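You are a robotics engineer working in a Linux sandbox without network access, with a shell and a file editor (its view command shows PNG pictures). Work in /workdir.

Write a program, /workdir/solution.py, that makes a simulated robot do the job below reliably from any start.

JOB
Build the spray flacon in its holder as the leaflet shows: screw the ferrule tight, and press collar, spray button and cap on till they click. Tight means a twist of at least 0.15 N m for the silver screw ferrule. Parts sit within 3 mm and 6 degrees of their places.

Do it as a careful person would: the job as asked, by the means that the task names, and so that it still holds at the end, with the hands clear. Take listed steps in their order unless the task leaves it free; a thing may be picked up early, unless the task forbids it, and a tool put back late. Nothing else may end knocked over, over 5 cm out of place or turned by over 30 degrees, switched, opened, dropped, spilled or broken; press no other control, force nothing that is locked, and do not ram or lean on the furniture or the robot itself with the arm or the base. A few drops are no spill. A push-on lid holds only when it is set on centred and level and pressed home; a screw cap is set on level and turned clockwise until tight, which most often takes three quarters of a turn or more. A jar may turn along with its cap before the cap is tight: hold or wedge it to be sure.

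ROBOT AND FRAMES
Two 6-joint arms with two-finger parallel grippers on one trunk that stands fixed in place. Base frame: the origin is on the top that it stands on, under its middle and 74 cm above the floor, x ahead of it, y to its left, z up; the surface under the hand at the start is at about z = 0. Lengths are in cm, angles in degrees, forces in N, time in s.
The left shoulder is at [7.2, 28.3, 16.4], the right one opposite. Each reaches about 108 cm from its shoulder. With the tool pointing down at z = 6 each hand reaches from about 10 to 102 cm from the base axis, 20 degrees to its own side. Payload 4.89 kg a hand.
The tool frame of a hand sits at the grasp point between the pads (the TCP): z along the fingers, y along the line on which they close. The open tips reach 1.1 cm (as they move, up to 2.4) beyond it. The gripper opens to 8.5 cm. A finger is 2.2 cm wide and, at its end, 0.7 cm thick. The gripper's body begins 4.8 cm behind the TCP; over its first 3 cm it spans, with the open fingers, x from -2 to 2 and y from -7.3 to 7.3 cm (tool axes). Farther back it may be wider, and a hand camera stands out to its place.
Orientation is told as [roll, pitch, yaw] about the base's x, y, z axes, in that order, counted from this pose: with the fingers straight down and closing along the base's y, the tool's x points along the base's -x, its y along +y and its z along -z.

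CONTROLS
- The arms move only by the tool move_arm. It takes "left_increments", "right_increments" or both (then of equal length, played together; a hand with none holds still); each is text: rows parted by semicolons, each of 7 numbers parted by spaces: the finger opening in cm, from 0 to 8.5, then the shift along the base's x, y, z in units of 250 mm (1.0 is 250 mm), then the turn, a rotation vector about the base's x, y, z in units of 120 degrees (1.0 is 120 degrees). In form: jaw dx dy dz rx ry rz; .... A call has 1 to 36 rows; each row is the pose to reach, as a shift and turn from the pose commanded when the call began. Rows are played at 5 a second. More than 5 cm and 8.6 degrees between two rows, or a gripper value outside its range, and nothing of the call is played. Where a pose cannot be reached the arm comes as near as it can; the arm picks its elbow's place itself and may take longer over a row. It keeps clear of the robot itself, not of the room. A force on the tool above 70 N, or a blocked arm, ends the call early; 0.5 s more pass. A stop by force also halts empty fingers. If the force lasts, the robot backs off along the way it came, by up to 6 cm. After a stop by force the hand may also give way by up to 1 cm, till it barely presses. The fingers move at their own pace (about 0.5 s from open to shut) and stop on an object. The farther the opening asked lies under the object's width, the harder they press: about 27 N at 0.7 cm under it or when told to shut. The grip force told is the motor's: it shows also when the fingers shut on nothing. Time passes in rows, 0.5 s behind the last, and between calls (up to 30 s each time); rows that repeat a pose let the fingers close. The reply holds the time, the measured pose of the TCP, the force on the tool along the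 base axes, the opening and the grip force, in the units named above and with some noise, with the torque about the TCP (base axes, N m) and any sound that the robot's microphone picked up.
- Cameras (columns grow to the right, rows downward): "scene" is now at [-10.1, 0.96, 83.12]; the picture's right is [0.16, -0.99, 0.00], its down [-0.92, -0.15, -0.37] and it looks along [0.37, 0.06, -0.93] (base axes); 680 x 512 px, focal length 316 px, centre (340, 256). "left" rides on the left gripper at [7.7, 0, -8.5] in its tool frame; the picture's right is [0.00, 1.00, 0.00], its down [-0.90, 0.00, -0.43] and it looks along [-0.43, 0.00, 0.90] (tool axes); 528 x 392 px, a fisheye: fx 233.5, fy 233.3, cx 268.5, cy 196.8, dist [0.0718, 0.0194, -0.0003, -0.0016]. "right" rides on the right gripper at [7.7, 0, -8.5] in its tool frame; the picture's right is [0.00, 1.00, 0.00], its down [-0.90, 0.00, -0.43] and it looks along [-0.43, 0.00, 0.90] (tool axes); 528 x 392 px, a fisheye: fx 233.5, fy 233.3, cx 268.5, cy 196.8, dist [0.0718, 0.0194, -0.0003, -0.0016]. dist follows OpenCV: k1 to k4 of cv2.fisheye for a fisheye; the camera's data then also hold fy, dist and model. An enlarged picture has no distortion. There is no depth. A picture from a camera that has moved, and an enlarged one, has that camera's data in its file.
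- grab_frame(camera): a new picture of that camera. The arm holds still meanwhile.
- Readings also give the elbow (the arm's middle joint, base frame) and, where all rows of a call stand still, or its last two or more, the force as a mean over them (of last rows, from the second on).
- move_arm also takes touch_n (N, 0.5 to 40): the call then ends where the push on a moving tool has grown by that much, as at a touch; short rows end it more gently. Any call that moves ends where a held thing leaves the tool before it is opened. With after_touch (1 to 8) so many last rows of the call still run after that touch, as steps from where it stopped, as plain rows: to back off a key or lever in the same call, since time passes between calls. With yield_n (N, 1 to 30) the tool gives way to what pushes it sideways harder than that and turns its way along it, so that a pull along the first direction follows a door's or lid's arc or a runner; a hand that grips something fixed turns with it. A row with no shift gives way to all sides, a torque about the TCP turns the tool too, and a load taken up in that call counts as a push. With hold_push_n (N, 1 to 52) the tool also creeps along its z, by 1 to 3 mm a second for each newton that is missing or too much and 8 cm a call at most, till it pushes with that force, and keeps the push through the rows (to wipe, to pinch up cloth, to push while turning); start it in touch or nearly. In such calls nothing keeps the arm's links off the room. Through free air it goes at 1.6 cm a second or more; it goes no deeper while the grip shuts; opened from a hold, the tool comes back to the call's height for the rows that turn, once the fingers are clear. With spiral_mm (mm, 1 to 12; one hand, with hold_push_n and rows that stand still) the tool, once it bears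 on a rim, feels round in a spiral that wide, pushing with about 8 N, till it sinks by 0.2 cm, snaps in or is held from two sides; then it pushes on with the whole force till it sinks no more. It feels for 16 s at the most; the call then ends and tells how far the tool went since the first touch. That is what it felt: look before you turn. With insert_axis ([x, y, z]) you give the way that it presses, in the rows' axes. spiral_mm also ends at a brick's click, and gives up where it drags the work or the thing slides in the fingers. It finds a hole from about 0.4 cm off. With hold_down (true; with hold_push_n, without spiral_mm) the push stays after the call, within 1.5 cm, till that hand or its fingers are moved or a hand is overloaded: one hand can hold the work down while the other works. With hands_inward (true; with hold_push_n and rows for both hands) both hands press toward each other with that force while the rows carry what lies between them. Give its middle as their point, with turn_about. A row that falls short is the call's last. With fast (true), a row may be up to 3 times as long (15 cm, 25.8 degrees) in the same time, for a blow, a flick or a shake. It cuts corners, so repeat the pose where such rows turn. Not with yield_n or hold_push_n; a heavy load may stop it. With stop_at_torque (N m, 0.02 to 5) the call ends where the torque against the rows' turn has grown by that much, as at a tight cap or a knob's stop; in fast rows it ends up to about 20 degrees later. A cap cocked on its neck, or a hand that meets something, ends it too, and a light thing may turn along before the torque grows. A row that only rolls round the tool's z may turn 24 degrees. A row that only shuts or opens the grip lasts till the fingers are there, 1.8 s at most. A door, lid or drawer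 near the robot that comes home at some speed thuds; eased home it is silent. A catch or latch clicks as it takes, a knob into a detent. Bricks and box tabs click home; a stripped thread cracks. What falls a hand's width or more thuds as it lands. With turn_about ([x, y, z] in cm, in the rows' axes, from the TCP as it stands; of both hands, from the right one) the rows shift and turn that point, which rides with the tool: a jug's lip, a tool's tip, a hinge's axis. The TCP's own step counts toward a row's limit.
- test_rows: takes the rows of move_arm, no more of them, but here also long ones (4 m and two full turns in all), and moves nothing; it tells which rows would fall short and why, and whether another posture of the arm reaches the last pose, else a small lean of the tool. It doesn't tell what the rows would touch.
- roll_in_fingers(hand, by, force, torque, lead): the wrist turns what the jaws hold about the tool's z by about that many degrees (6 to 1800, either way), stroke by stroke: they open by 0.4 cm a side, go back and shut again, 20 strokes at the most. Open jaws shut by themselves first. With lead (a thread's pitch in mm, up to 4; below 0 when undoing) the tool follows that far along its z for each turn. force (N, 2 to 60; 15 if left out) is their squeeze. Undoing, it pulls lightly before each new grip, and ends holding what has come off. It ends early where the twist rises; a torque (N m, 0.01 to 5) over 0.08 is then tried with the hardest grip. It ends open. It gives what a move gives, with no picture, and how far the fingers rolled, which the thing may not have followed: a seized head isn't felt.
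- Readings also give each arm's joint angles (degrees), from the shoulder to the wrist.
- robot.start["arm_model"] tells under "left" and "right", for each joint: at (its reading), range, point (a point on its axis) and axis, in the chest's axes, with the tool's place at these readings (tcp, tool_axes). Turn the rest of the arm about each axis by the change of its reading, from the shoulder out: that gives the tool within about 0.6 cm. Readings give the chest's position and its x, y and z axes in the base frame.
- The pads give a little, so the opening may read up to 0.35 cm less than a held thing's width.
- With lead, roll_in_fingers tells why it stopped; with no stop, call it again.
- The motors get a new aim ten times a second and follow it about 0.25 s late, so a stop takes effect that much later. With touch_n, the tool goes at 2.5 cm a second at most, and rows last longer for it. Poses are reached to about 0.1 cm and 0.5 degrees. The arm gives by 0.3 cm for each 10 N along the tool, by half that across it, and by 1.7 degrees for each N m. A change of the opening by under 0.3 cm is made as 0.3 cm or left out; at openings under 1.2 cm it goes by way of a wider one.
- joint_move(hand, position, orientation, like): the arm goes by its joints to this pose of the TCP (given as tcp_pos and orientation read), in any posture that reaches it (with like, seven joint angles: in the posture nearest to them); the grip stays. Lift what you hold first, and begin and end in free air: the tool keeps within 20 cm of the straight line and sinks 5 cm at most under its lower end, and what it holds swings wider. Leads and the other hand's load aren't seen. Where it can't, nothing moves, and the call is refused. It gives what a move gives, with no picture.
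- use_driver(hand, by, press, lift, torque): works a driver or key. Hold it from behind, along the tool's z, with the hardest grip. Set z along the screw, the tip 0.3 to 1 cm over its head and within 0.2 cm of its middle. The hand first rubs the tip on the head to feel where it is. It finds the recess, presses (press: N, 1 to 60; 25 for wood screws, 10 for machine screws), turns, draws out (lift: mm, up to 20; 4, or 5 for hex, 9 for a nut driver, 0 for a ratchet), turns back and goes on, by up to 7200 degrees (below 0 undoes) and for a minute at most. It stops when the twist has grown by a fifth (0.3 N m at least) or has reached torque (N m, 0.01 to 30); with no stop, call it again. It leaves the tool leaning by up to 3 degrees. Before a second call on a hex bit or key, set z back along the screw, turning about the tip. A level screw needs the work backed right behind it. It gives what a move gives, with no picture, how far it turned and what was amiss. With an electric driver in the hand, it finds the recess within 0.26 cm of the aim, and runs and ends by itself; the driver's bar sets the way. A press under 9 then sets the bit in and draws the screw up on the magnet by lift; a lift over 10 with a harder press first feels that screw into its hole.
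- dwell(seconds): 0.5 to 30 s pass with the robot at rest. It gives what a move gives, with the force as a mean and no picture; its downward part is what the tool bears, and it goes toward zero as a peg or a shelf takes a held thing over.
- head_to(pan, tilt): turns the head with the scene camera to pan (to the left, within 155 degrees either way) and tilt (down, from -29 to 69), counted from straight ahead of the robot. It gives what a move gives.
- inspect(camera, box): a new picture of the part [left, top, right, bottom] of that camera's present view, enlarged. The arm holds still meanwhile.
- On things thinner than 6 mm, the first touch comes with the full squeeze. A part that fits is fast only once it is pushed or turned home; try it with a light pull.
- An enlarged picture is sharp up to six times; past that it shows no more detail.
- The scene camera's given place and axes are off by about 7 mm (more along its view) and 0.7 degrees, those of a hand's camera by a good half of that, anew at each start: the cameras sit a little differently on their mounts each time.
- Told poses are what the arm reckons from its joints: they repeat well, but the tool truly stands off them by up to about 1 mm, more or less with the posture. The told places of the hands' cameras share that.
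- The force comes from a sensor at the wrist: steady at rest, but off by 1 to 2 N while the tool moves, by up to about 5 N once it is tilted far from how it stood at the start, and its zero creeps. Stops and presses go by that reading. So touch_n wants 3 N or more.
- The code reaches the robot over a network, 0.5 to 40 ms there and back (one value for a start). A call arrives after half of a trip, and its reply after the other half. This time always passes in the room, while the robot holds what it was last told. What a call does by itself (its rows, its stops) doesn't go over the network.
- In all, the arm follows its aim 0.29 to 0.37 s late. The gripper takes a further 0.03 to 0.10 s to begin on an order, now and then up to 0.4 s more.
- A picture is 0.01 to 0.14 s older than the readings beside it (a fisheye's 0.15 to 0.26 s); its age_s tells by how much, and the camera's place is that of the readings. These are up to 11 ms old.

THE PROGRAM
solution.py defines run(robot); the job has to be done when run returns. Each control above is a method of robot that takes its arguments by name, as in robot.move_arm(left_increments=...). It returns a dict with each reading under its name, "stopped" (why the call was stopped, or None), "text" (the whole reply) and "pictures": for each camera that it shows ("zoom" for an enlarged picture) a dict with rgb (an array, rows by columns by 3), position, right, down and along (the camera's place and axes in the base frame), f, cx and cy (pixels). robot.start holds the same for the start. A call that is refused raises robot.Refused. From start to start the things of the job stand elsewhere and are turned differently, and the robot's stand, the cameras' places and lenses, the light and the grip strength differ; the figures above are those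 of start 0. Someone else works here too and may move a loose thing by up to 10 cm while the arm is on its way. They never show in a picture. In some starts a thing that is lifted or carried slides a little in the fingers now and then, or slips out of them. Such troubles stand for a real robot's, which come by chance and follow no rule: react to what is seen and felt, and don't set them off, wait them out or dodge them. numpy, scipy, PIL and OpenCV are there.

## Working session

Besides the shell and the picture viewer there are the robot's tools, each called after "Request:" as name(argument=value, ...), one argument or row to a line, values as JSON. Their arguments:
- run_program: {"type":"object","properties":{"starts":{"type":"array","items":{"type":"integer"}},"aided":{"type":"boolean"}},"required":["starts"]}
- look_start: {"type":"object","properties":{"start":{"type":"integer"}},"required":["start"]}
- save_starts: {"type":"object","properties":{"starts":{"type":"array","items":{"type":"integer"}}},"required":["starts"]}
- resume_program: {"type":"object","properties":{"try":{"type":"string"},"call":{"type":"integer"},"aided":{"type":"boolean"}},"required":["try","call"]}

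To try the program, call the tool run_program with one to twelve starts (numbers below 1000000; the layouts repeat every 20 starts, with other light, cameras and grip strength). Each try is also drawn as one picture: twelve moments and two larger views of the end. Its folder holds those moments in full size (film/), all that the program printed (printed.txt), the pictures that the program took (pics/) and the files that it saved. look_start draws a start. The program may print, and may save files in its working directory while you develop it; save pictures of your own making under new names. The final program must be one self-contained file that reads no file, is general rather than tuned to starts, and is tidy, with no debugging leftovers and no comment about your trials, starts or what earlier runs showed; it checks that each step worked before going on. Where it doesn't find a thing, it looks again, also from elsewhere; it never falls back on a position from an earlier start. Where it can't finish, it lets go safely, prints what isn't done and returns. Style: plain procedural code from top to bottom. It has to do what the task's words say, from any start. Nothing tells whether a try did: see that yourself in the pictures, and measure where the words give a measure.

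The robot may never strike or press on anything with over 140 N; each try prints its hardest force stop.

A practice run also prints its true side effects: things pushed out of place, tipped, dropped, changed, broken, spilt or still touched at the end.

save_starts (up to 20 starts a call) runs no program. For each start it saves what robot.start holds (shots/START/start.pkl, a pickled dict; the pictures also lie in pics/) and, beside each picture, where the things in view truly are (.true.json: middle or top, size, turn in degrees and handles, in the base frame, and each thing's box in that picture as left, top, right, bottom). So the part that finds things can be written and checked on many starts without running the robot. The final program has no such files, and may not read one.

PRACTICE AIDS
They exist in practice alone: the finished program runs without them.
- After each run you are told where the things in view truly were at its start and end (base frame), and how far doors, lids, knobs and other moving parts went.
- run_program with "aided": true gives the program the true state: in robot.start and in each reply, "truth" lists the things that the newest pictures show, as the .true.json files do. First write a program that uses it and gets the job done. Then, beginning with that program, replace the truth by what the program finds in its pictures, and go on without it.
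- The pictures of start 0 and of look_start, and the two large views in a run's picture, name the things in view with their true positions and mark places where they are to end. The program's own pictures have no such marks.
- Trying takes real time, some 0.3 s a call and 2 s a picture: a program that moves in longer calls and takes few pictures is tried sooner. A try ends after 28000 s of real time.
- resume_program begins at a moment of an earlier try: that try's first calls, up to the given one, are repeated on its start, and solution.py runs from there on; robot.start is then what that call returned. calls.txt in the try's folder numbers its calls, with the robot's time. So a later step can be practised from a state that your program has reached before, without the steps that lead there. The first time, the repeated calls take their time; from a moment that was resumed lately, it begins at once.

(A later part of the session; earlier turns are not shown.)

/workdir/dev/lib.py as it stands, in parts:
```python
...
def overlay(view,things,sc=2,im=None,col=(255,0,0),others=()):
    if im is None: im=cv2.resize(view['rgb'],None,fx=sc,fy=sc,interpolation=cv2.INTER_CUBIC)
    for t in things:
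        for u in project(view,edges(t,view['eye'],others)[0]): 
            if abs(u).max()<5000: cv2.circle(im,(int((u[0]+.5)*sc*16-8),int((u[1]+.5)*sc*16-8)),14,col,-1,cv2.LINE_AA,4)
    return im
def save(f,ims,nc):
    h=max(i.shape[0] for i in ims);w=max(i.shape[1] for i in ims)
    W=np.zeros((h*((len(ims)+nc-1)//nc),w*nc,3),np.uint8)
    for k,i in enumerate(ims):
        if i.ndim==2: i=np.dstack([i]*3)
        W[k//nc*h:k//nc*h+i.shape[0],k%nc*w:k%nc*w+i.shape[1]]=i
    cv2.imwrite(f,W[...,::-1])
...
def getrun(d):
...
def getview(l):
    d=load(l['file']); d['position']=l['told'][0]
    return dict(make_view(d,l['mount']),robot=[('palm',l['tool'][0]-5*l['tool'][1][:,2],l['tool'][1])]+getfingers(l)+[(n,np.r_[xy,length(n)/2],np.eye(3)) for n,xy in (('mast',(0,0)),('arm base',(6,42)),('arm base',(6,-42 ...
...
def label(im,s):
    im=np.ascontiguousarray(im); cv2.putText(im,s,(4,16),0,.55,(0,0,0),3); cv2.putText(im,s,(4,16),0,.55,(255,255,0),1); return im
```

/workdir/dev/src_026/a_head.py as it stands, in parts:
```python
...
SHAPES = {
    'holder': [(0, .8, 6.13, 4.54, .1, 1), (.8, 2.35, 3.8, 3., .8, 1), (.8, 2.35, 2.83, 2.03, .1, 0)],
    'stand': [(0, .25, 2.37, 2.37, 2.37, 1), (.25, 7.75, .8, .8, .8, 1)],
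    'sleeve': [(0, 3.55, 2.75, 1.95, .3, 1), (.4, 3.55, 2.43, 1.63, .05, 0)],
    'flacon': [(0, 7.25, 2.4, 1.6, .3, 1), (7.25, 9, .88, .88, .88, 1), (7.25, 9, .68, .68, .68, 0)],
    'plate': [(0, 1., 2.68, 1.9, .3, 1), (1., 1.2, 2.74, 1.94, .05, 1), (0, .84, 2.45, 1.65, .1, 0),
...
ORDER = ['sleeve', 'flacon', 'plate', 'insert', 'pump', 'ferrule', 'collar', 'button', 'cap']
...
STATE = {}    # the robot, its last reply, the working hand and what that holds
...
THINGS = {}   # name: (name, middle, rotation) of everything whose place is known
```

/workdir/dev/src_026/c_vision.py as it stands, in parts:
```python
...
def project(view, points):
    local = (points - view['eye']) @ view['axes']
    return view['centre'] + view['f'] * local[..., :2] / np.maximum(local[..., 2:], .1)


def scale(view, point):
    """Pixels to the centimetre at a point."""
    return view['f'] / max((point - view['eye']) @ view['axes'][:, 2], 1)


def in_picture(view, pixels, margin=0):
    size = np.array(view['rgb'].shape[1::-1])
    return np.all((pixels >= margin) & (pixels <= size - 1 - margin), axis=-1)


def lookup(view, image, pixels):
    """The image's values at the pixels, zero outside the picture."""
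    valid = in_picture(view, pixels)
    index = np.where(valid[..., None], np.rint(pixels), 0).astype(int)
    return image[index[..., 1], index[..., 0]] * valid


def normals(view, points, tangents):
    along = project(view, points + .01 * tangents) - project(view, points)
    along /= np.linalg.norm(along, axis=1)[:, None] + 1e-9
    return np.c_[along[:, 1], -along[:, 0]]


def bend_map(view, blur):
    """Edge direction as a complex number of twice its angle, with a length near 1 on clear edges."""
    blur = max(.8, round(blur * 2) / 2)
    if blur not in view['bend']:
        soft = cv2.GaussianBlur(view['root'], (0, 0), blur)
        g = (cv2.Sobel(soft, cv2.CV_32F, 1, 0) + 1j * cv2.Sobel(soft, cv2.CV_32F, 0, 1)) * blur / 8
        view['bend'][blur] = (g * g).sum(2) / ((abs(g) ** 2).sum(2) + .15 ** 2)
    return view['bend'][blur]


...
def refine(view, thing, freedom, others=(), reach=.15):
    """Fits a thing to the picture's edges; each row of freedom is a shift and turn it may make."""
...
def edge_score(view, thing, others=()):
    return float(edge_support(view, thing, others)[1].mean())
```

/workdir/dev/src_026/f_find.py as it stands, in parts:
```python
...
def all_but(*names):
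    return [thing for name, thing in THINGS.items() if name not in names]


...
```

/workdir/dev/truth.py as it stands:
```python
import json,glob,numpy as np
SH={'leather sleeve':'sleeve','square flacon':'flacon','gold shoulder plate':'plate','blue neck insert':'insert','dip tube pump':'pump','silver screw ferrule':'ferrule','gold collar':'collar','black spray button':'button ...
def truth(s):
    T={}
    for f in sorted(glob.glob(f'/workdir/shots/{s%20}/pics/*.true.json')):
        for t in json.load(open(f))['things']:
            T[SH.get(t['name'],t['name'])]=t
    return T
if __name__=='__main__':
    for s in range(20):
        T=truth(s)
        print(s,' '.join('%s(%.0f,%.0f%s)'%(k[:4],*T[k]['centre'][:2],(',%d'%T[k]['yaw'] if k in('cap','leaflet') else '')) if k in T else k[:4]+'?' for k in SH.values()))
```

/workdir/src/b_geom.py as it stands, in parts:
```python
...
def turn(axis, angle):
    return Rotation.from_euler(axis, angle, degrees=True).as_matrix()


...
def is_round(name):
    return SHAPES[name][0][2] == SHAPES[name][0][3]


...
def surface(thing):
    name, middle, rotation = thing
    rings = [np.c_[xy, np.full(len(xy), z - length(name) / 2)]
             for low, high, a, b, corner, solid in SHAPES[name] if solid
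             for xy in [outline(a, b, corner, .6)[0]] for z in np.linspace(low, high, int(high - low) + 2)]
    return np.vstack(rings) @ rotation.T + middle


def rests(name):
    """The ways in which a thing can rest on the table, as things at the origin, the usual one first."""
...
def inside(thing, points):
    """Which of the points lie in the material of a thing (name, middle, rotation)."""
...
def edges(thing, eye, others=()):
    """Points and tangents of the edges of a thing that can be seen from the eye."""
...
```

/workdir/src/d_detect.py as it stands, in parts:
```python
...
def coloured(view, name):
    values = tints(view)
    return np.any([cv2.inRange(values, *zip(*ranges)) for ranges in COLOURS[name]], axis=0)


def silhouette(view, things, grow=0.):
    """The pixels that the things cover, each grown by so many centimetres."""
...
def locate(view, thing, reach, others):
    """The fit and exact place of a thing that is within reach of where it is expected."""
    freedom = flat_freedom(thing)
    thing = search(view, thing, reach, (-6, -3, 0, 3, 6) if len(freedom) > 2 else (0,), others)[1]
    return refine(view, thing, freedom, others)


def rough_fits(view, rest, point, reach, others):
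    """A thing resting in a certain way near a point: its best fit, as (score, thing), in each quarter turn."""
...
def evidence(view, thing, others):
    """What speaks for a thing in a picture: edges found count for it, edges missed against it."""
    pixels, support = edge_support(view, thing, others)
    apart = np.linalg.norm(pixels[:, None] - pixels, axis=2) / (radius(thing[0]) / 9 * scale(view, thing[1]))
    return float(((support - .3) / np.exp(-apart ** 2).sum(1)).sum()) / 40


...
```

Request:
run_program(
  starts=[200,201,204,206,207,208,210,211,212,214,215,216],
  aided=true,
)

```text
start 200: the program ran to its end; ended at 140 s after 67 calls; force stops 0; side effects: none; picture: runs/029_start200/film.png
truly, at the start (base frame, cm): leather sleeve middle [25.2, 13.1, 1.8], turned -178.0 degrees; square flacon middle [35.7, -6.0, 4.5], turned -8.0 degrees; gold shoulder plate middle [41.0, 0.1, 0.6], turned 173.0 degrees; blue neck insert middle [27.6, 18.5, 0.8], turned 151.0 degrees; dip tube pump middle [42.0, 20.5, 5.8], turned -90.0 degrees; silver screw ferrule middle [23.7, -8.2, 1.3], turned -94.0 degrees; gold collar middle [23.8, 0.3, 1.6], turned -23.0 degrees; black spray button middle [15.5, 6.0, 0.7], turned -8.0 degrees; walnut cap middle [37.0, -20.8, 1.9], turned 65.0 degrees; flacon leaflet middle [56.2, 7.8, 13.3], turned -90.0 degrees; red hose coupling middle [37.9, 48.5, 0.8], turned -90.0 degrees; red hose coupling middle [37.9, 58.5, 0.8], turned -90.0 degrees; blue hose coupling middle [37.9, 66.5, 0.8], turned -90.0 degrees
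truly, at the end (base frame, cm): leather sleeve middle [33.0, 6.5, 2.6], turned -90.0 degrees; square flacon middle [20.9, 2.1, 1.6], turned -79.0 degrees; gold shoulder plate middle [41.0, 0.1, 0.6], turned 173.0 degrees; blue neck insert middle [27.6, 18.5, 0.8], turned 151.0 degrees; dip tube pump middle [42.0, 20.5, 5.8], turned -90.0 degrees; silver screw ferrule middle [23.7, -8.2, 1.3], turned -94.0 degrees; gold collar middle [19.7, -3.8, 1.6], turned -21.0 degrees; black spray button middle [15.5, 6.0, 0.7], turned -8.0 degrees; walnut cap middle [37.0, -20.8, 1.9], turned 65.0 degrees; flacon leaflet middle [56.2, 7.8, 13.3], turned -90.0 degrees
The flacon has slipped out of the fingers.
Stopped: collected.
Not mounted: flacon, plate, insert, pump, ferrule, collar, button, cap. ['flacon'] ['flacon'] real 236 cpu 29

start 201: the program ran to its end; ended at 142 s after 67 calls; force stops 0; side effects: none; picture: runs/029_start201/film.png
truly, at the start (base frame, cm): leather sleeve middle [46.1, 37.5, 1.8], turned 71.0 degrees; square flacon middle [21.5, -1.4, 4.5], turned -118.0 degrees; gold shoulder plate middle [29.3, 29.9, 0.6], turned -38.0 degrees; dip tube pump middle [42.0, 20.5, 5.8], turned -90.0 degrees; silver screw ferrule middle [29.2, -19.9, 1.3], turned -104.0 degrees; gold collar middle [30.3, -4.9, 1.6], turned -10.0 degrees; black spray button middle [27.1, 21.9, 0.7], turned -46.0 degrees; walnut cap middle [35.8, -17.3, 1.9], turned 81.0 degrees; flacon leaflet middle [56.7, 6.8, 13.3], turned -95.0 degrees; red hose coupling middle [37.9, 58.5, 0.8], turned -90.0 degrees; red hose coupling middle [37.9, 48.5, 0.8], turned -90.0 degrees; blue hose coupling middle [37.9, 66.5, 0.8], turned -90.0 degrees
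truly, at the end (base frame, cm): leather sleeve middle [33.0, 6.5, 2.6], turned 90.0 degrees; square flacon middle [25.7, -3.5, 2.4], turned -34.0 degrees; gold shoulder plate middle [29.3, 29.9, 0.6], turned -38.0 degrees; blue neck insert middle [12.8, 29.8, 0.8], turned 120.0 degrees; dip tube pump middle [42.0, 20.5, 5.8], turned -90.0 degrees; silver screw ferrule middle [29.2, -19.9, 1.3], turned -104.0 degrees; gold collar middle [30.3, -4.9, 1.6], turned -10.0 degrees; black spray button middle [27.1, 21.9, 0.7], turned -46.0 degrees; walnut cap middle [35.8, -17.3, 1.9], turned 81.0 degrees; flacon leaflet middle [56.7, 6.8, 13.3], turned -95.0 degrees
The flacon has slipped out of the fingers.
Stopped: collected.
Not mounted: flacon, plate, insert, pump, ferrule, collar, button, cap. ['flacon'] ['flacon'] real 230 cpu 27

start 204: the program ran to its end; ended at 135 s after 68 calls; force stops 0; side effects: none; picture: runs/029_start204/film.png
truly, at the start (base frame, cm): leather sleeve middle [20.0, 8.9, 1.8], turned -102.0 degrees; square flacon middle [22.9, -12.3, 4.5], turned 140.0 degrees; gold shoulder plate middle [39.5, -9.0, 0.6], turned -41.0 degrees; blue neck insert middle [28.8, -24.1, 0.8], turned -94.0 degrees; dip tube pump middle [37.0, 10.5, 5.8], turned -90.0 degrees; silver screw ferrule middle [12.0, -25.2, 1.3], turned -57.0 degrees; gold collar middle [14.7, -1.5, 1.6], turned -168.0 degrees; black spray button middle [31.6, 7.7, 0.7], turned 41.0 degrees; walnut cap middle [35.9, -22.7, 1.9], turned -80.0 degrees; flacon leaflet middle [54.8, -13.6, 13.3], turned -92.0 degrees; red hose coupling middle [32.9, 38.5, 0.8], turned -90.0 degrees
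truly, at the end (base frame, cm): leather sleeve middle [28.0, -3.6, 2.6], turned -90.0 degrees; square flacon middle [26.4, 6.0, 2.8], turned -90.0 degrees; gold shoulder plate middle [39.5, -9.0, 0.6], turned -41.0 degrees; blue neck insert middle [28.8, -24.1, 0.8], turned -94.0 degrees; dip tube pump middle [37.0, 10.5, 5.8], turned -90.0 degrees; silver screw ferrule middle [12.0, -25.2, 1.3], turned -57.0 degrees; gold collar middle [14.7, -1.5, 1.6], turned -168.0 degrees; black spray button middle [31.6, 7.7, 0.7], turned 41.0 degrees; walnut cap middle [35.9, -22.7, 1.9], turned -80.0 degrees; flacon leaflet middle [54.8, -13.6, 13.3], turned -92.0 degrees
The flacon has slipped out of the fingers.
Stopped: collected.
Not mounted: flacon, plate, insert, pump, ferrule, collar, button, cap. ['flacon'] ['flacon'] real 233 cpu 28

start 206: the program ran to its end; ended at 134 s after 67 calls; force stops 0; side effects: none; picture: runs/029_start206/film.png
truly, at the start (base frame, cm): leather sleeve middle [40.0, 13.8, 1.8], turned -149.0 degrees; square flacon middle [20.6, 3.8, 4.5], turned 81.0 degrees; gold shoulder plate middle [36.4, 27.1, 0.6], turned -75.0 degrees; blue neck insert middle [24.6, 17.9, 0.8], turned 117.0 degrees; dip tube pump middle [47.0, 10.5, 5.8], turned -90.0 degrees; silver screw ferrule middle [29.8, -1.7, 1.3], turned 49.0 degrees; gold collar middle [22.8, -22.6, 1.6], turned 90.0 degrees; black spray button middle [14.8, -4.8, 0.7], turned 158.0 degrees; walnut cap middle [21.2, -3.9, 1.9], turned 126.0 degrees; flacon leaflet middle [60.3, 2.3, 13.3], turned -89.0 degrees; red hose coupling middle [42.9, 38.5, 0.8], turned -90.0 degrees; red hose coupling middle [42.9, 48.5, 0.8], turned -90.0 degrees; blue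 hose coupling middle [42.9, 56.5, 0.8], turned -90.0 degrees
truly, at the end (base frame, cm): leather sleeve middle [38.0, -3.5, 2.6], turned -90.0 degrees; square flacon middle [38.0, -2.1, 6.6], turned 90.0 degrees; gold shoulder plate middle [36.4, 27.1, 0.6], turned -75.0 degrees; blue neck insert middle [24.6, 17.9, 0.8], turned 117.0 degrees; dip tube pump middle [47.0, 10.5, 5.8], turned -90.0 degrees; silver screw ferrule middle [29.8, -1.7, 1.3], turned 49.0 degrees; gold collar middle [22.8, -22.6, 1.6], turned 90.0 degrees; black spray button middle [14.8, -4.8, 0.7], turned 158.0 degrees; walnut cap middle [21.2, -3.9, 1.9], turned 126.0 degrees; flacon leaflet middle [60.3, 2.3, 13.3], turned -89.0 degrees
The flacon has slipped out of the fingers.
Stopped: collected.
Not mounted: flacon, plate, insert, pump, ferrule, collar, button, cap. ['flacon'] ['flacon'] real 222 cpu 25

start 207: the program ran to its end; ended at 134 s after 67 calls; force stops 0; side effects: none; picture: runs/029_start207/film.png
truly, at the start (base frame, cm): leather sleeve middle [47.3, 31.5, 1.8], turned 123.0 degrees; square flacon middle [36.4, 25.5, 4.5], turned 140.0 degrees; gold shoulder plate middle [29.7, -8.7, 0.6], turned 153.0 degrees; blue neck insert middle [22.3, 5.5, 0.8], turned 53.0 degrees; dip tube pump middle [47.0, 15.5, 5.8], turned -90.0 degrees; silver screw ferrule middle [42.7, -11.0, 1.3], turned -108.0 degrees; gold collar middle [17.5, -1.9, 1.6], turned 53.0 degrees; black spray button middle [48.3, -18.7, 0.7], turned -86.0 degrees; walnut cap middle [27.8, 6.6, 1.9], turned -92.0 degrees; flacon leaflet middle [62.3, -1.8, 13.3], turned -88.0 degrees; red hose coupling middle [42.9, 43.5, 0.8], turned -90.0 degrees; red hose coupling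 middle [42.9, 53.5, 0.8], turned -90.0 degrees; blue hose coupling middle [42.9, 61.5, 0.8], turned -90.0 degrees
truly, at the end (base frame, cm): leather sleeve middle [38.0, 1.5, 2.6], turned 90.0 degrees; square flacon middle [48.3, 3.5, 1.6], turned 117.0 degrees; gold shoulder plate middle [29.7, -8.7, 0.6], turned 153.0 degrees; blue neck insert middle [22.3, 5.5, 0.8], turned 53.0 degrees; dip tube pump middle [47.0, 15.5, 5.8], turned -90.0 degrees; silver screw ferrule middle [42.7, -11.0, 1.3], turned -108.0 degrees; gold collar middle [17.5, -1.9, 1.6], turned 53.0 degrees; black spray button middle [48.3, -18.7, 0.7], turned -86.0 degrees; walnut cap middle [27.8, 6.6, 1.9], turned -92.0 degrees; flacon leaflet middle [62.3, -1.8, 13.3], turned -88.0 degrees
Stopped: collected.
The flacon has slipped out of the fingers.
Not mounted: flacon, plate, insert, pump, ferrule, collar, button, cap. ['flacon'] ['flacon'] real 227 cpu 27

start 208: the program ran to its end; ended at 152 s after 70 calls; force stops 0; side effects: none; picture: runs/029_start208/film.png
truly, at the start (base frame, cm): leather sleeve middle [11.4, 26.1, 1.8], turned -83.0 degrees; square flacon middle [38.0, 30.5, 4.5], turned 120.0 degrees; gold shoulder plate middle [34.5, 40.7, 0.6], turned -53.0 degrees; blue neck insert middle [21.7, 18.7, 0.8], turned -126.0 degrees; dip tube pump middle [47.0, 25.5, 5.8], turned -90.0 degrees; silver screw ferrule middle [30.3, -5.5, 1.3], turned -169.0 degrees; gold collar middle [56.2, -7.1, 1.6], turned -169.0 degrees; black spray button middle [49.1, 6.0, 0.7], turned -156.0 degrees; walnut cap middle [28.2, 17.0, 1.9], turned -146.0 degrees; red hose coupling middle [42.9, 53.5, 0.8], turned -90.0 degrees; flacon leaflet middle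 [64.2, 22.0, 13.3], turned -90.0 degrees; red hose coupling middle [42.9, 63.5, 0.8], turned -90.0 degrees; blue hose coupling middle [42.9, 71.5, 0.8], turned -90.0 degrees
truly, at the end (base frame, cm): leather sleeve middle [38.0, 11.5, 2.6], turned -89.0 degrees; square flacon middle [29.9, 21.4, 1.6], turned 38.0 degrees; gold shoulder plate middle [34.5, 40.7, 0.6], turned -53.0 degrees; blue neck insert middle [21.7, 18.7, 0.8], turned -126.0 degrees; dip tube pump middle [47.0, 25.5, 5.8], turned -90.0 degrees; silver screw ferrule middle [30.3, -5.5, 1.3], turned -169.0 degrees; gold collar middle [56.2, -7.1, 1.6], turned -169.0 degrees; black spray button middle [49.1, 6.0, 0.7], turned -156.0 degrees; walnut cap middle [27.3, 16.1, 1.9], turned 132.0 degrees; flacon leaflet middle [64.2, 22.0, 13.3], turned -90.0 degrees
The flacon has slipped out of the fingers.
Stopped: collected.
Not mounted: flacon, plate, insert, pump, ferrule, collar, button, cap. ['flacon'] ['flacon'] real 236 cpu 28

start 210: the program ran to its end; ended at 136 s after 67 calls; force stops 0; side effects: none; picture: runs/029_start210/film.png
truly, at the start (base frame, cm): leather sleeve middle [40.8, 13.0, 1.8], turned 6.0 degrees; square flacon middle [24.5, -6.9, 4.5], turned 172.0 degrees; gold shoulder plate middle [29.3, 11.5, 0.6], turned -122.0 degrees; blue neck insert middle [49.2, 28.1, 0.8], turned 174.0 degrees; dip tube pump middle [47.0, 15.5, 5.8], turned -90.0 degrees; silver screw ferrule middle [48.8, -2.7, 1.3], turned 152.0 degrees; gold collar middle [18.1, -14.8, 1.6], turned 47.0 degrees; black spray button middle [29.3, -23.4, 0.7], turned -122.0 degrees; walnut cap middle [20.1, 2.7, 1.9], turned -89.0 degrees; flacon leaflet middle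 [63.9, -4.4, 13.3], turned -85.0 degrees; red hose coupling middle [42.9, 43.5, 0.8], turned -90.0 degrees; red hose coupling middle [42.9, 53.5, 0.8], turned -90.0 degrees
truly, at the end (base frame, cm): leather sleeve middle [38.0, 1.4, 2.6], turned 90.0 degrees; square flacon middle [31.1, 9.9, 2.8], turned 16.0 degrees; gold shoulder plate middle [29.2, 11.6, 0.6], turned -122.0 degrees; blue neck insert middle [49.2, 28.1, 0.8], turned 174.0 degrees; dip tube pump middle [47.0, 15.5, 5.8], turned -90.0 degrees; silver screw ferrule middle [48.8, -2.7, 1.3], turned 152.0 degrees; gold collar middle [18.1, -14.8, 1.6], turned 47.0 degrees; black spray button middle [29.3, -23.4, 0.7], turned -122.0 degrees; walnut cap middle [20.1, 2.7, 1.9], turned -89.0 degrees; flacon leaflet middle [63.9, -4.4, 13.3], turned -85.0 degrees
The flacon has slipped out of the fingers.
Stopped: collected.
Not mounted: flacon, plate, insert, pump, ferrule, collar, button, cap. ['flacon'] ['flacon'] real 227 cpu 27

start 211: the program ran to its end; ended at 152 s after 78 calls; force stops 0; side effects: none; picture: runs/029_start211/film.png
truly, at the start (base frame, cm): leather sleeve middle [26.7, -6.2, 1.8], turned 56.0 degrees; square flacon middle [49.5, 27.3, 4.5], turned -28.0 degrees; gold shoulder plate middle [28.8, 17.6, 0.6], turned 26.0 degrees; blue neck insert middle [31.8, -13.0, 0.8], turned -172.0 degrees; dip tube pump middle [47.0, 15.5, 5.8], turned -90.0 degrees; silver screw ferrule middle [15.0, 16.0, 1.3], turned 155.0 degrees; gold collar middle [24.8, 9.8, 1.6], turned 131.0 degrees; black spray button middle [31.7, 11.5, 0.7], turned -89.0 degrees; walnut cap middle [29.7, -22.9, 1.9], turned 100.0 degrees; flacon leaflet middle [53.6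, -10.3, 13.3], turned -101.0 degrees; red hose coupling middle [42.9, 43.5, 0.8], turned -90.0 degrees; red hose coupling middle [42.9, 53.5, 0.8], turned -90.0 degrees
truly, at the end (base frame, cm): leather sleeve middle [38.0, 1.4, 2.6], turned 90.0 degrees; square flacon middle [42.7, 13.2, 2.0], turned -15.0 degrees; gold shoulder plate middle [28.8, 17.6, 0.6], turned 26.0 degrees; blue neck insert middle [31.8, -13.0, 0.8], turned -172.0 degrees; dip tube pump middle [47.0, 15.5, 5.8], turned -90.0 degrees; silver screw ferrule middle [15.0, 16.0, 1.3], turned 155.0 degrees; gold collar middle [24.8, 9.8, 1.6], turned 131.0 degrees; black spray button middle [31.7, 11.5, 0.7], turned -89.0 degrees; walnut cap middle [29.7, -22.9, 1.9], turned 100.0 degrees; flacon leaflet middle [53.6, -10.3, 13.3], turned -101.0 degrees
The flacon has slipped out of the fingers.
Stopped: collected.
Not mounted: flacon, plate, insert, pump, ferrule, collar, button, cap. ['flacon'] ['flacon'] real 252 cpu 29

start 212: the program ran to its end; ended at 215 s after 111 calls; force stops 0; side effects: none; picture: runs/029_start212/film.png
truly, at the start (base frame, cm): leather sleeve middle [26.8, 19.3, 1.8], turned -24.0 degrees; square flacon middle [41.4, -0.8, 4.5], turned -44.0 degrees; gold shoulder plate middle [35.2, 32.4, 0.6], turned 159.0 degrees; blue neck insert middle [14.8, 19.3, 0.8], turned -160.0 degrees; dip tube pump middle [47.0, 25.5, 5.8], turned -90.0 degrees; silver screw ferrule middle [29.7, 9.3, 1.3], turned -80.0 degrees; gold collar middle [17.9, -14.9, 1.6], turned 132.0 degrees; black spray button middle [46.5, 10.2, 0.7], turned 162.0 degrees; walnut cap middle [49.6, -2.8, 1.9], turned 140.0 degrees; flacon leaflet middle [65.3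, 10.3, 13.3], turned -90.0 degrees; red hose coupling middle [42.9, 53.5, 0.8], turned -90.0 degrees; red hose coupling middle [42.9, 63.5, 0.8], turned -90.0 degrees; blue hose coupling middle [42.9, 71.5, 0.8], turned -90.0 degrees
truly, at the end (base frame, cm): leather sleeve middle [38.0, 11.5, 2.6], turned -90.0 degrees; square flacon middle [50.3, 10.1, 1.6], turned -76.0 degrees; gold shoulder plate middle [35.2, 32.4, 0.6], turned 159.0 degrees; blue neck insert middle [14.8, 19.3, 0.8], turned -160.0 degrees; dip tube pump middle [47.0, 25.5, 5.8], turned -90.0 degrees; silver screw ferrule middle [29.7, 9.3, 1.3], turned -80.0 degrees; gold collar middle [17.9, -14.9, 1.6], turned 132.0 degrees; black spray button middle [49.9, 21.2, 0.7], turned -111.0 degrees; walnut cap middle [49.6, -2.8, 1.9], turned 140.0 degrees; flacon leaflet middle [65.3, 10.3, 13.3], turned -90.0 degrees
The flacon has slipped out of the fingers.
Stopped: collected.
Not mounted: flacon, plate, insert, pump, ferrule, collar, button, cap. ['flacon'] ['sleeve', 'sleeve', 'flacon'] real 314 cpu 45

start 214: the program ran to its end; ended at 201 s after 106 calls; force stops 0; side effects: none; picture: runs/029_start214/film.png
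truly, at the start (base frame, cm): leather sleeve middle [30.8, 33.4, 1.8], turned 13.0 degrees; square flacon middle [38.8, 21.1, 4.5], turned 105.0 degrees; gold shoulder plate middle [30.1, 18.8, 0.6], turned -120.0 degrees; blue neck insert middle [19.0, -1.7, 0.8], turned -50.0 degrees; dip tube pump middle [47.0, 20.5, 5.8], turned -90.0 degrees; silver screw ferrule middle [26.7, 3.8, 1.3], turned -128.0 degrees; gold collar middle [45.6, 2.5, 1.6], turned -123.0 degrees; black spray button middle [34.1, -8.7, 0.7], turned -161.0 degrees; walnut cap middle [45.8, -9.9, 1.9], turned 58.0 degrees; red hose coupling middle [42.9, 48.5, 0.8], turned -90.0 degrees; red hose coupling middle [42.9, 58.5, 0.8], turned -90.0 degrees; blue hose coupling middle [42.9, 66.5, 0.8], turned -90.0 degrees; flacon leaflet middle [64.4, 13.1, 13.3], turned -86.0 degrees
truly, at the end (base frame, cm): leather sleeve middle [38.0, 6.5, 2.6], turned -90.0 degrees; square flacon middle [38.0, 6.5, 5.7], turned 91.0 degrees; gold shoulder plate middle [32.2, 36.8, 0.6], turned -162.0 degrees; blue neck insert middle [19.0, -1.7, 0.8], turned -50.0 degrees; dip tube pump middle [47.0, 20.5, 5.8], turned -90.0 degrees; silver screw ferrule middle [26.7, 3.8, 1.3], turned -128.0 degrees; gold collar middle [45.6, 2.5, 1.6], turned -123.0 degrees; black spray button middle [34.1, -8.7, 0.7], turned -161.0 degrees; walnut cap middle [45.8, -9.9, 1.9], turned 58.0 degrees; flacon leaflet middle [64.4, 13.1, 13.3], turned -86.0 degrees
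Stopped: collected.
Not mounted: plate, insert, pump, ferrule, collar, button, cap. ['plate'] ['plate'] real 293 cpu 32

start 215: the program ran to its end; ended at 152 s after 82 calls; force stops 0; side effects: none; picture: runs/029_start215/film.png
truly, at the start (base frame, cm): leather sleeve middle [24.4, -14.9, 1.8], turned 128.0 degrees; square flacon middle [38.0, 6.7, 4.5], turned 108.0 degrees; gold shoulder plate middle [49.6, 18.8, 0.6], turned -88.0 degrees; blue neck insert middle [43.6, 17.4, 0.8], turned 96.0 degrees; dip tube pump middle [47.0, 5.5, 5.8], turned -90.0 degrees; silver screw ferrule middle [30.1, -31.1, 1.3], turned 86.0 degrees; gold collar middle [50.7, -23.5, 1.6], turned 46.0 degrees; black spray button middle [17.4, -15.4, 0.7], turned 152.0 degrees; walnut cap middle [42.5, -34.9, 1.9], turned -55.0 degrees; flacon leaflet middle [65.2, -17.7, 13.3], turned -91.0 degrees; red hose coupling middle [42.9, 33.5, 0.8], turned -90.0 degrees
truly, at the end (base frame, cm): leather sleeve middle [38.0, -8.5, 2.6], turned 90.0 degrees; square flacon middle [38.0, -8.5, 5.7], turned 91.0 degrees; gold shoulder plate middle [55.6, 1.9, 1.9], turned -91.0 degrees; blue neck insert middle [43.6, 17.4, 0.8], turned 96.0 degrees; dip tube pump middle [47.0, 5.5, 5.8], turned -90.0 degrees; silver screw ferrule middle [30.1, -31.1, 1.3], turned 86.0 degrees; gold collar middle [50.7, -23.5, 1.6], turned 46.0 degrees; black spray button middle [17.4, -15.4, 0.7], turned 152.0 degrees; walnut cap middle [42.5, -34.9, 1.9], turned -55.0 degrees; flacon leaflet middle [65.2, -17.7, 13.3], turned -91.0 degrees
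Stopped: collected.
Not mounted: plate, insert, pump, ferrule, collar, button, cap. ['plate'] ['plate'] real 243 cpu 25

start 216: the program ran to its end; ended at 139 s after 68 calls; force stops 0; side effects: none; picture: runs/029_start216/film.png
truly, at the start (base frame, cm): leather sleeve middle [26.0, 16.6, 1.8], turned -57.0 degrees; square flacon middle [19.9, 7.9, 4.5], turned 74.0 degrees; gold shoulder plate middle [45.0, 6.8, 0.6], turned -167.0 degrees; blue neck insert middle [42.9, -1.0, 0.8], turned -127.0 degrees; dip tube pump middle [47.0, 0.5, 5.8], turned -90.0 degrees; silver screw ferrule middle [46.8, -28.1, 1.3], turned 163.0 degrees; gold collar middle [40.7, -25.3, 1.6], turned 12.0 degrees; black spray button middle [48.6, -14.9, 0.7], turned 100.0 degrees; walnut cap middle [21.6, -20.5, 1.9], turned 66.0 degrees; flacon leaflet middle [64.7, -11.9, 13.3], turned -90.0 degrees; red hose coupling middle [42.9, 28.5, 0.8], turned -90.0 degrees; red hose coupling middle [42.9, 38.5, 0.8], turned -90.0 degrees
truly, at the end (base frame, cm): leather sleeve middle [38.0, -13.5, 2.6], turned -90.0 degrees; square flacon middle [38.4, -11.6, 8.9], turned 87.0 degrees; gold shoulder plate middle [45.0, 6.8, 0.6], turned -167.0 degrees; blue neck insert middle [42.9, -1.0, 0.8], turned -127.0 degrees; dip tube pump middle [47.0, 0.5, 5.8], turned -90.0 degrees; silver screw ferrule middle [46.8, -28.1, 1.3], turned 163.0 degrees; gold collar middle [40.7, -25.3, 1.6], turned 12.0 degrees; black spray button middle [48.6, -14.9, 0.7], turned 100.0 degrees; walnut cap middle [21.6, -20.5, 1.9], turned 66.0 degrees; flacon leaflet middle [64.7, -11.9, 13.3], turned -90.0 degrees
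Stopped: collected.
The flacon has slipped out of the fingers.
Not mounted: flacon, plate, insert, pump, ferrule, collar, button, cap. ['flacon'] ['flacon'] real 231 cpu 27
```

```bash
cd /workdir && cat > dev/t45.py <<'E'
exec(open('/workdir/dev/lib.py').read())
ims=[]
for d in sorted(glob.glob('/workdir/runs/029*')):
    run=d.split('/')[-1]; L=getrun(run); n=ORDER[len(L[-1]['built'])]
    tr=[t for l in L[-3:] for t in l['truth'] if n in t['name'] and 'leaf' not in t['name']]
    print(run,n,tr and (tr[0]['centre'],tr[0]['tilt'],tr[0]['yaw']))
    for l in L[-3:-1]: ims.append(label(cv2.resize(getview(l)['rgb'],(266,266),interpolation=cv2.INTER_AREA),run[-3:]))
save('/workdir/pics/show.png',ims,6); print(getview(l)['rgb'].shape,getview(l)['f'])
E
python dev/t45.py
```

```text
029_start200 flacon ([20.9, 2.1, 1.6], 90, -79.0)
029_start201 flacon ([25.7, -3.5, 2.4], 90, -34.0)
029_start204 flacon ([26.4, 6.0, 2.8], 97, -90.0)
029_start206 flacon ([38.0, -2.1, 6.6], 53, 90.0)
029_start207 flacon ([48.3, 3.5, 1.6], 90, 117.0)
029_start208 flacon ([29.9, 21.4, 1.6], 90, 38.0)
029_start210 flacon ([31.1, 9.9, 2.8], 87, 16.0)
029_start211 flacon ([42.7, 13.2, 2.0], 86, -15.0)
029_start212 flacon ([50.3, 10.1, 1.6], 90, -76.0)
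029_start214 plate ([32.2, 36.8, 0.6], 180, -162.0)
029_start215 plate ([55.6, 1.9, 1.9], 130, -91.0)
029_start216 flacon ([38.4, -11.6, 8.9], 0, 87.0)
(528, 528, 3) 478.4
```

View /workdir/pics/show.png

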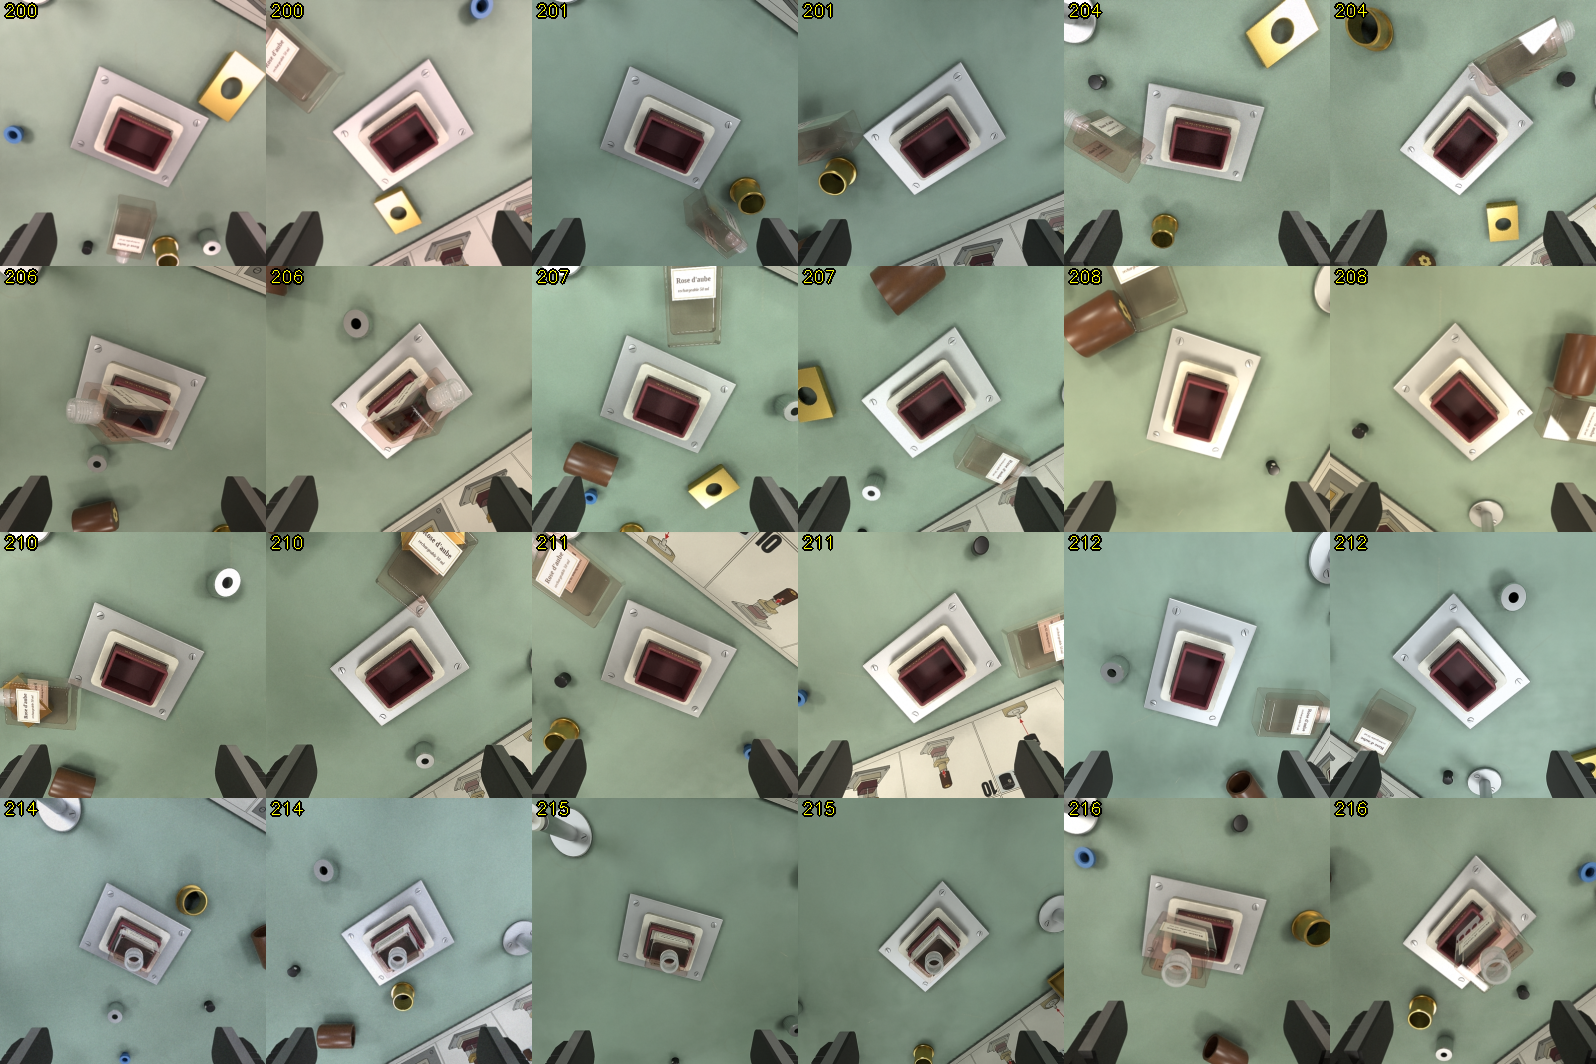

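```bash
cd /workdir && cat > dev/t44.py <<'E'
exec(open('/workdir/dev/lib.py').read())
ims=[]
for run,i,c in (('029_start207',-3,(48.3,3.5,1.6)),('029_start207',-2,(48.3,3.5,1.6)),('029_start212',-3,(50.3,10.1,1.6)),('029_start200',-3,(20.9,2.1,1.6))):
    L=getrun(run); l=L[i]; THINGS.update(l['things']); STATE.update(upset=False)
    v=getview(l); r=rests('flacon')[2]
    fits=[locate(v,f[1],.4,()) for f in rough_fits(v,r,np.array(c),1.,())]; s,t=max(fits,key=lambda f:f[0]); print(s,t[1],t[2][2])
    x,z=np.meshgrid(np.arange(-3,3,.02),np.arange(9.5,-.5,-.02))
    P=np.dstack([x,0*x+1.6*np.sign(t[2][2,1]),z-4.5])@t[2].T+t[1]
    q=project(v,P).astype(np.float32); im=cv2.remap(v['rgb'],q[...,0],q[...,1],cv2.INTER_CUBIC)
    for k in range(10): cv2.line(im,(0,int((9.5-k)/.02)),(20,int((9.5-k)/.02)),(255,0,0),1)
    for k in range(-2,3): cv2.line(im,(int((3+k)/.02),480),(int((3+k)/.02),500),(255,0,0),1)
    ims.append(im)
save('/workdir/pics/show.png',ims,4)
E
python dev/t44.py
```

```text
0.3742805850280743 [48.254  3.61   1.6  ] [ 0. -1.  0.]
0.3346937982549561 [48.345  3.503  1.6  ] [ 0. -1.  0.]
0.37910648541630804 [50.522  9.976  1.6  ] [ 0. -1.  0.]
0.5265018701383302 [20.723  2.139  1.6  ] [ 0. -1.  0.]
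```

View /workdir/pics/show.png

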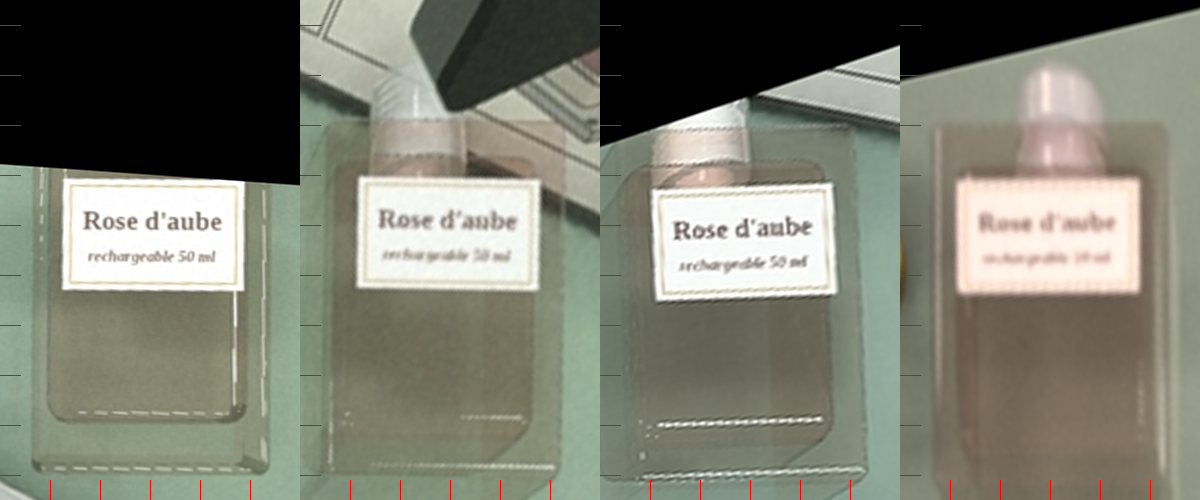

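```bash
cd /workdir && cat > dev/askew.py <<'E'
SHAPES['flacon'] = SHAPES['flacon'][:3] + [(3.68, 5.92, 1.8, 1.6, .05, 1)]
def bend_map(view, blur):
    """Edge direction as a complex number of twice its angle, with a length near 1 on clear edges."""
    blur = max(.8, round(blur * 2) / 2)
    if blur not in view['bend']:
        soft = cv2.GaussianBlur(view['root'], (0, 0), blur)
        g = (cv2.Sobel(soft, cv2.CV_32F, 1, 0) + 1j * cv2.Sobel(soft, cv2.CV_32F, 0, 1)) * blur / 8
        field = (g * g).sum(2) / ((abs(g) ** 2).sum(2) + .15 ** 2)
        if 'known' in view:
            apart, direction = view['known']
            direction = direction * (apart < 2 * blur + 2)
            field -= SUP * direction * np.maximum((field * direction.conj()).real, 0)
        view['bend'][blur] = field
    return view['bend'][blur]
SUP=1
def discount(view, things):
    """Leaves the edges of known things out of a picture's edge directions."""
    points, tangents = map(np.vstack, zip(*[edges(thing, view['eye'], things) for thing in things]))
    points, tangents = np.vstack([points + s * tangents for s in (-.25, 0, .25)]), np.vstack([tangents] * 3)
    pixels = project(view, points)
    shown = in_picture(view, pixels)
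    known = np.zeros(view['rgb'].shape[:2], complex)
    known[tuple(np.rint(pixels[shown]).astype(int).T[::-1])] = (normals(view, points, tangents)[shown] @ [1, 1j]) ** 2
    apart, nearest = distance_transform_edt(known == 0, return_indices=True)
    view.update(known=(apart, known[tuple(nearest)]), bend={})


def borne_poses(name, point, reach, cells):
    near = [thing for thing in all_but(name) if np.linalg.norm(thing[1] - point) < 20]
    relief = (np.any([inside(thing, cells) for thing in near], axis=0) * cells[..., 2]).max(2)
    shifts = np.stack(np.mgrid[-reach:reach:.5, -reach:reach:.5], -1).reshape(-1, 2)
    shifts = shifts[np.hypot(*shifts.T) < reach]
    own = surface((name, np.zeros(3), np.eye(3)))
    for k in range(150):
        for roll in [0] if is_round(name) else range(0, 180, 18):
            rotation = turn('ZYZ', [137.5 * k, np.degrees(np.arccos(1 - k / 74.5)), roll - 137.5 * k])
            points = own @ rotation.T
            under = np.take(relief, np.add.outer(*(np.rint(xy * 4 + 32).astype(int) @ [128, 1] for xy in (shifts, points[:, :2]))))
            yield rotation, np.c_[shifts + point[:2], (under - points[:, 2]).max(1)]


def likeliest_pose(views, name, point, reach, top=30, blur=.25, lam=.5):
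    others = all_but(name)
    t0=time.time()
    corner = np.r_[point[:2] - 16, 0]
    cells = np.stack(np.mgrid[:32:.25, :32:.25, :24:.25], -1) + corner
    hull = 0
    for view in views:
        discount(view, others)
        own = coloured(view, name)
        for thing in others + view['robot']:
            body = silhouette(view, [thing], .2)
            if own[body].sum() > .5 * body.sum(): own = own & ~body
        hull = hull + lookup(view, 1. * own - (view['table'] & ~own), project(view, cells)) / len(views)
    own = surface((name, np.zeros(3), np.eye(3))); own = .85 * own[np.linspace(0, len(own) - 1, 40).astype(int)]
    def fill_of(middles, rotation):
        return hull.take(np.add.outer(*(np.rint(p * 4).astype(int) @ [128 * 96, 96, 1] for p in (middles - corner, own @ rotation.T))), mode='clip').mean(1)
    cands = [(rotation, middles, fill_of(middles, rotation)) for rotation, middles in borne_poses(name, point, reach, cells[:, :, :56])]
    best=max(c[2].max() for c in cands)
    t1=time.time(); n=0; rough=[]
    for rotation, middles, fill in cands:
        keep = fill > best - .4
        if not keep.any(): continue
        middles, fill = middles[keep], fill[keep]; n+=len(middles)
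        score = lam * fill
        for view in views:
            middle = middles.mean(0)
            points, tangents = edges((name, middle, rotation), view['eye'])
            direction = (normals(view, points, tangents) @ [1, -1j]) ** 2
            field = bend_map(view, blur * scale(view, point))
            score = score + (lookup(view, field, project(view, points[::2] - middle + middles[:, None])) * direction[::2]).real.mean(1) / len(views)
        rough.append((score.max(), (name, middles[score.argmax()], rotation)))
    rough.sort(key=lambda f: -f[0])
    t2=time.time()
    fits=[]
    for rank,(s, thing) in enumerate(rough[:top]):
        for span in (.5, .3, .15):
            for view in views:
                thing = refine(view, thing, np.diag([.3, .3, .2, 6, 6, 6]), others+view['robot'], span)[1]
        fits.append((np.mean([evidence(view, thing, others+view['robot']) for view in views]), np.mean([edge_score(view, thing, others+view['robot']) for view in views]), s, rank, thing, fill_of(thing[1][None], thing[2])[0]))
    return sorted(fits,key=lambda f:-f[1]-lam*f[5]), rough, 'times %.0f %.0f %.0f n %d fill %.2f'%(t1-t0,t2-t1,time.time()-t2,n,best)
E
cat > dev/t43.py <<'E'
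exec(open('/workdir/dev/lib.py').read()); exec(open('/workdir/dev/askew.py').read())
CASES=[('028_start121','flacon',[18,19,22]),('028_start121','flacon',[41,42,44]),('029_start206','flacon',[-3,-2,-1]),('029_start216','flacon',[-3,-2,-1]),('029_start204','flacon',[-3,-2,-1]),('026_start80','sleeve',[14,15,18]),('022_start54','plate',[24,25,26]),('029_start207','flacon',[-3,-2,-1])]
def setup(run,name,idx):
    L=getrun(run); l=L[idx[0]]; THINGS.clear(); THINGS.update(l['things']); THINGS.pop(name,None)
    STATE.update(built=l['built'],lean=l['lean'],upset=True)
    return [getview(L[i]) for i in idx],[t for i in idx for t in L[i]['truth'] if name in t['name'] and 'leaf' not in t['name']][0]
def tilt(t): return np.degrees(np.arccos(np.clip(t[2][2,2],-1,1)))
def fmt(t): return '%s tilt %.0f yaw %.0f'%(t[1].round(1),tilt(t),np.degrees(np.arctan2(t[2][1,0],t[2][0,0])))
def job(c):
    run,name,idx=c
    views,tr=setup(run,name,idx)
    p=THINGS['holder'][1] if name!='plate' and '204' not in run else np.array(tr['centre'])+[1,1,0]
    fits,rough,msg=likeliest_pose(views,name,p,9,**KW)
    out='%s %s %s %s\n'%(run,name,(tr['centre'],tr['tilt'],tr['yaw']),msg)
    for f in fits[:2]: out+='   ev %.2f edge %.2f rough %.2f rank %d %s fill %.2f\n'%(*f[:4],fmt(f[4]),f[5])
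    out+='   near truth ranks: %s'%[i for i,(s,t) in enumerate(rough) if np.linalg.norm(t[1]-tr['centre'])<1.2 and abs(tilt(t)-tr['tilt'])<12][:5]
    ims=[]
    for v in views:
        im=overlay(v,[fits[0][4]],2,others=all_but(name)); c=project(v,np.array(tr['centre']))*2; k=133/7/scale(v,np.array(tr['centre']))/2
        ims.append(cv2.warpAffine(im,np.float32([[k,0,133-c[0]*k],[0,k,133-c[1]*k]]),(266,266)))
    return out,(ims*3)[:3]
KW=eval('dict(%s)'%(sys.argv[1] if len(sys.argv)>1 else ''))
from multiprocessing import Pool
R=Pool(2).map(job,[CASES[int(i)] for i in sys.argv[2]] if len(sys.argv)>2 else CASES,1)
for o,_ in R: print(o)
save('/workdir/pics/show.png',sum([r[1] for r in R],[]),6)
E
export OMP_NUM_THREADS=1 OPENBLAS_NUM_THREADS=1; python dev/t43.py
```

```text
028_start121 flacon ([29.0, 4.2, 4.4], 40, -87.0) times 6 11 23 n 41944 fill 0.38
   ev -0.06 edge 0.25 rough 0.35 rank 17 [28.   4.   2.4] tilt 139 yaw 93 fill 0.23
   ev -0.09 edge 0.25 rough 0.34 rank 24 [29.   3.8  4.4] tilt 40 yaw 93 fill 0.16
   near truth ranks: [2, 24, 53, 57, 65]
028_start121 flacon ([27.8, 4.3, 3.6], 60, -90.0) times 7 8 21 n 11802 fill 0.77
   ev -0.04 edge 0.31 rough 0.58 rank 17 [26.   4.3  4.1] tilt 163 yaw 173 fill 0.65
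   ev -0.05 edge 0.21 rough 0.59 rank 15 [25.4  4.4  4. ] tilt 173 yaw 179 fill 0.77
   near truth ranks: [98, 212, 415, 555, 1069]
029_start206 flacon ([38.0, -2.1, 6.6], 53, 90.0) times 4 9 22 n 174195 fill 0.13
   ev -0.18 edge 0.21 rough 0.15 rank 26 [38.1 -2.2  7.4] tilt 162 yaw -95 fill 0.01
   ev -0.20 edge 0.19 rough 0.17 rank 7 [37.7 -1.3  7.7] tilt 144 yaw -83 fill 0.02
   near truth ranks: [34, 76, 83, 131, 136]
029_start216 flacon ([38.4, -11.6, 8.9], 0, 87.0) times 7 10 19 n 102202 fill 0.38
   ev 0.28 edge 0.48 rough 0.37 rank 7 [ 38.4 -11.5   8.8] tilt 2 yaw 87 fill 0.28
   ev 0.13 edge 0.43 rough 0.47 rank 0 [ 38.4 -11.6   9.1] tilt 1 yaw 88 fill 0.32
   near truth ranks: [0, 1, 6, 7, 8]
029_start204 flacon ([26.4, 6.0, 2.8], 97, -90.0) times 6 5 24 n 7090 fill 0.88
   ev 0.08 edge 0.37 rough 0.58 rank 10 [26.4  5.9  2.5] tilt 97 yaw -90 fill 0.88
   ev -0.04 edge 0.26 rough 0.73 rank 1 [26.1  6.1  1.9] tilt 101 yaw -75 fill 0.73
   near truth ranks: [1, 4, 13, 20, 30]
026_start80 sleeve ([32.7, 7.8, 4.2], 0, -112.0) times 5 6 18 n 36964 fill 1.00
   ev 0.54 edge 0.68 rough 0.86 rank 17 [32.8  7.7  4.3] tilt 1 yaw 69 fill 1.00
   ev 0.54 edge 0.68 rough 0.84 rank 21 [32.8  7.7  4.4] tilt 1 yaw 69 fill 1.00
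   near truth ranks: [7, 31, 49, 75, 522]
022_start54 plate ([27.7, 3.2, 1.8], 28, -20.0) times 4 1 25 n 152 fill 0.82
   ev 0.02 edge 0.33 rough 0.71 rank 10 [27.8  3.3  1.9] tilt 152 yaw -21 fill 0.82
   ev 0.04 edge 0.36 rough 0.77 rank 5 [27.5  3.4  1.6] tilt 24 yaw 159 fill 0.74
   near truth ranks: [0, 1, 3, 5, 12]
029_start207 flacon ([48.3, 3.5, 1.6], 90, 117.0) times 7 9 22 n 5823 fill 0.83
   ev -0.15 edge 0.22 rough 0.61 rank 2 [47.1  2.6  2.9] tilt 140 yaw -155 fill 0.72
   ev -0.18 edge 0.21 rough 0.56 rank 13 [46.8  2.7  3.2] tilt 117 yaw 117 fill 0.64
   near truth ranks: []
```

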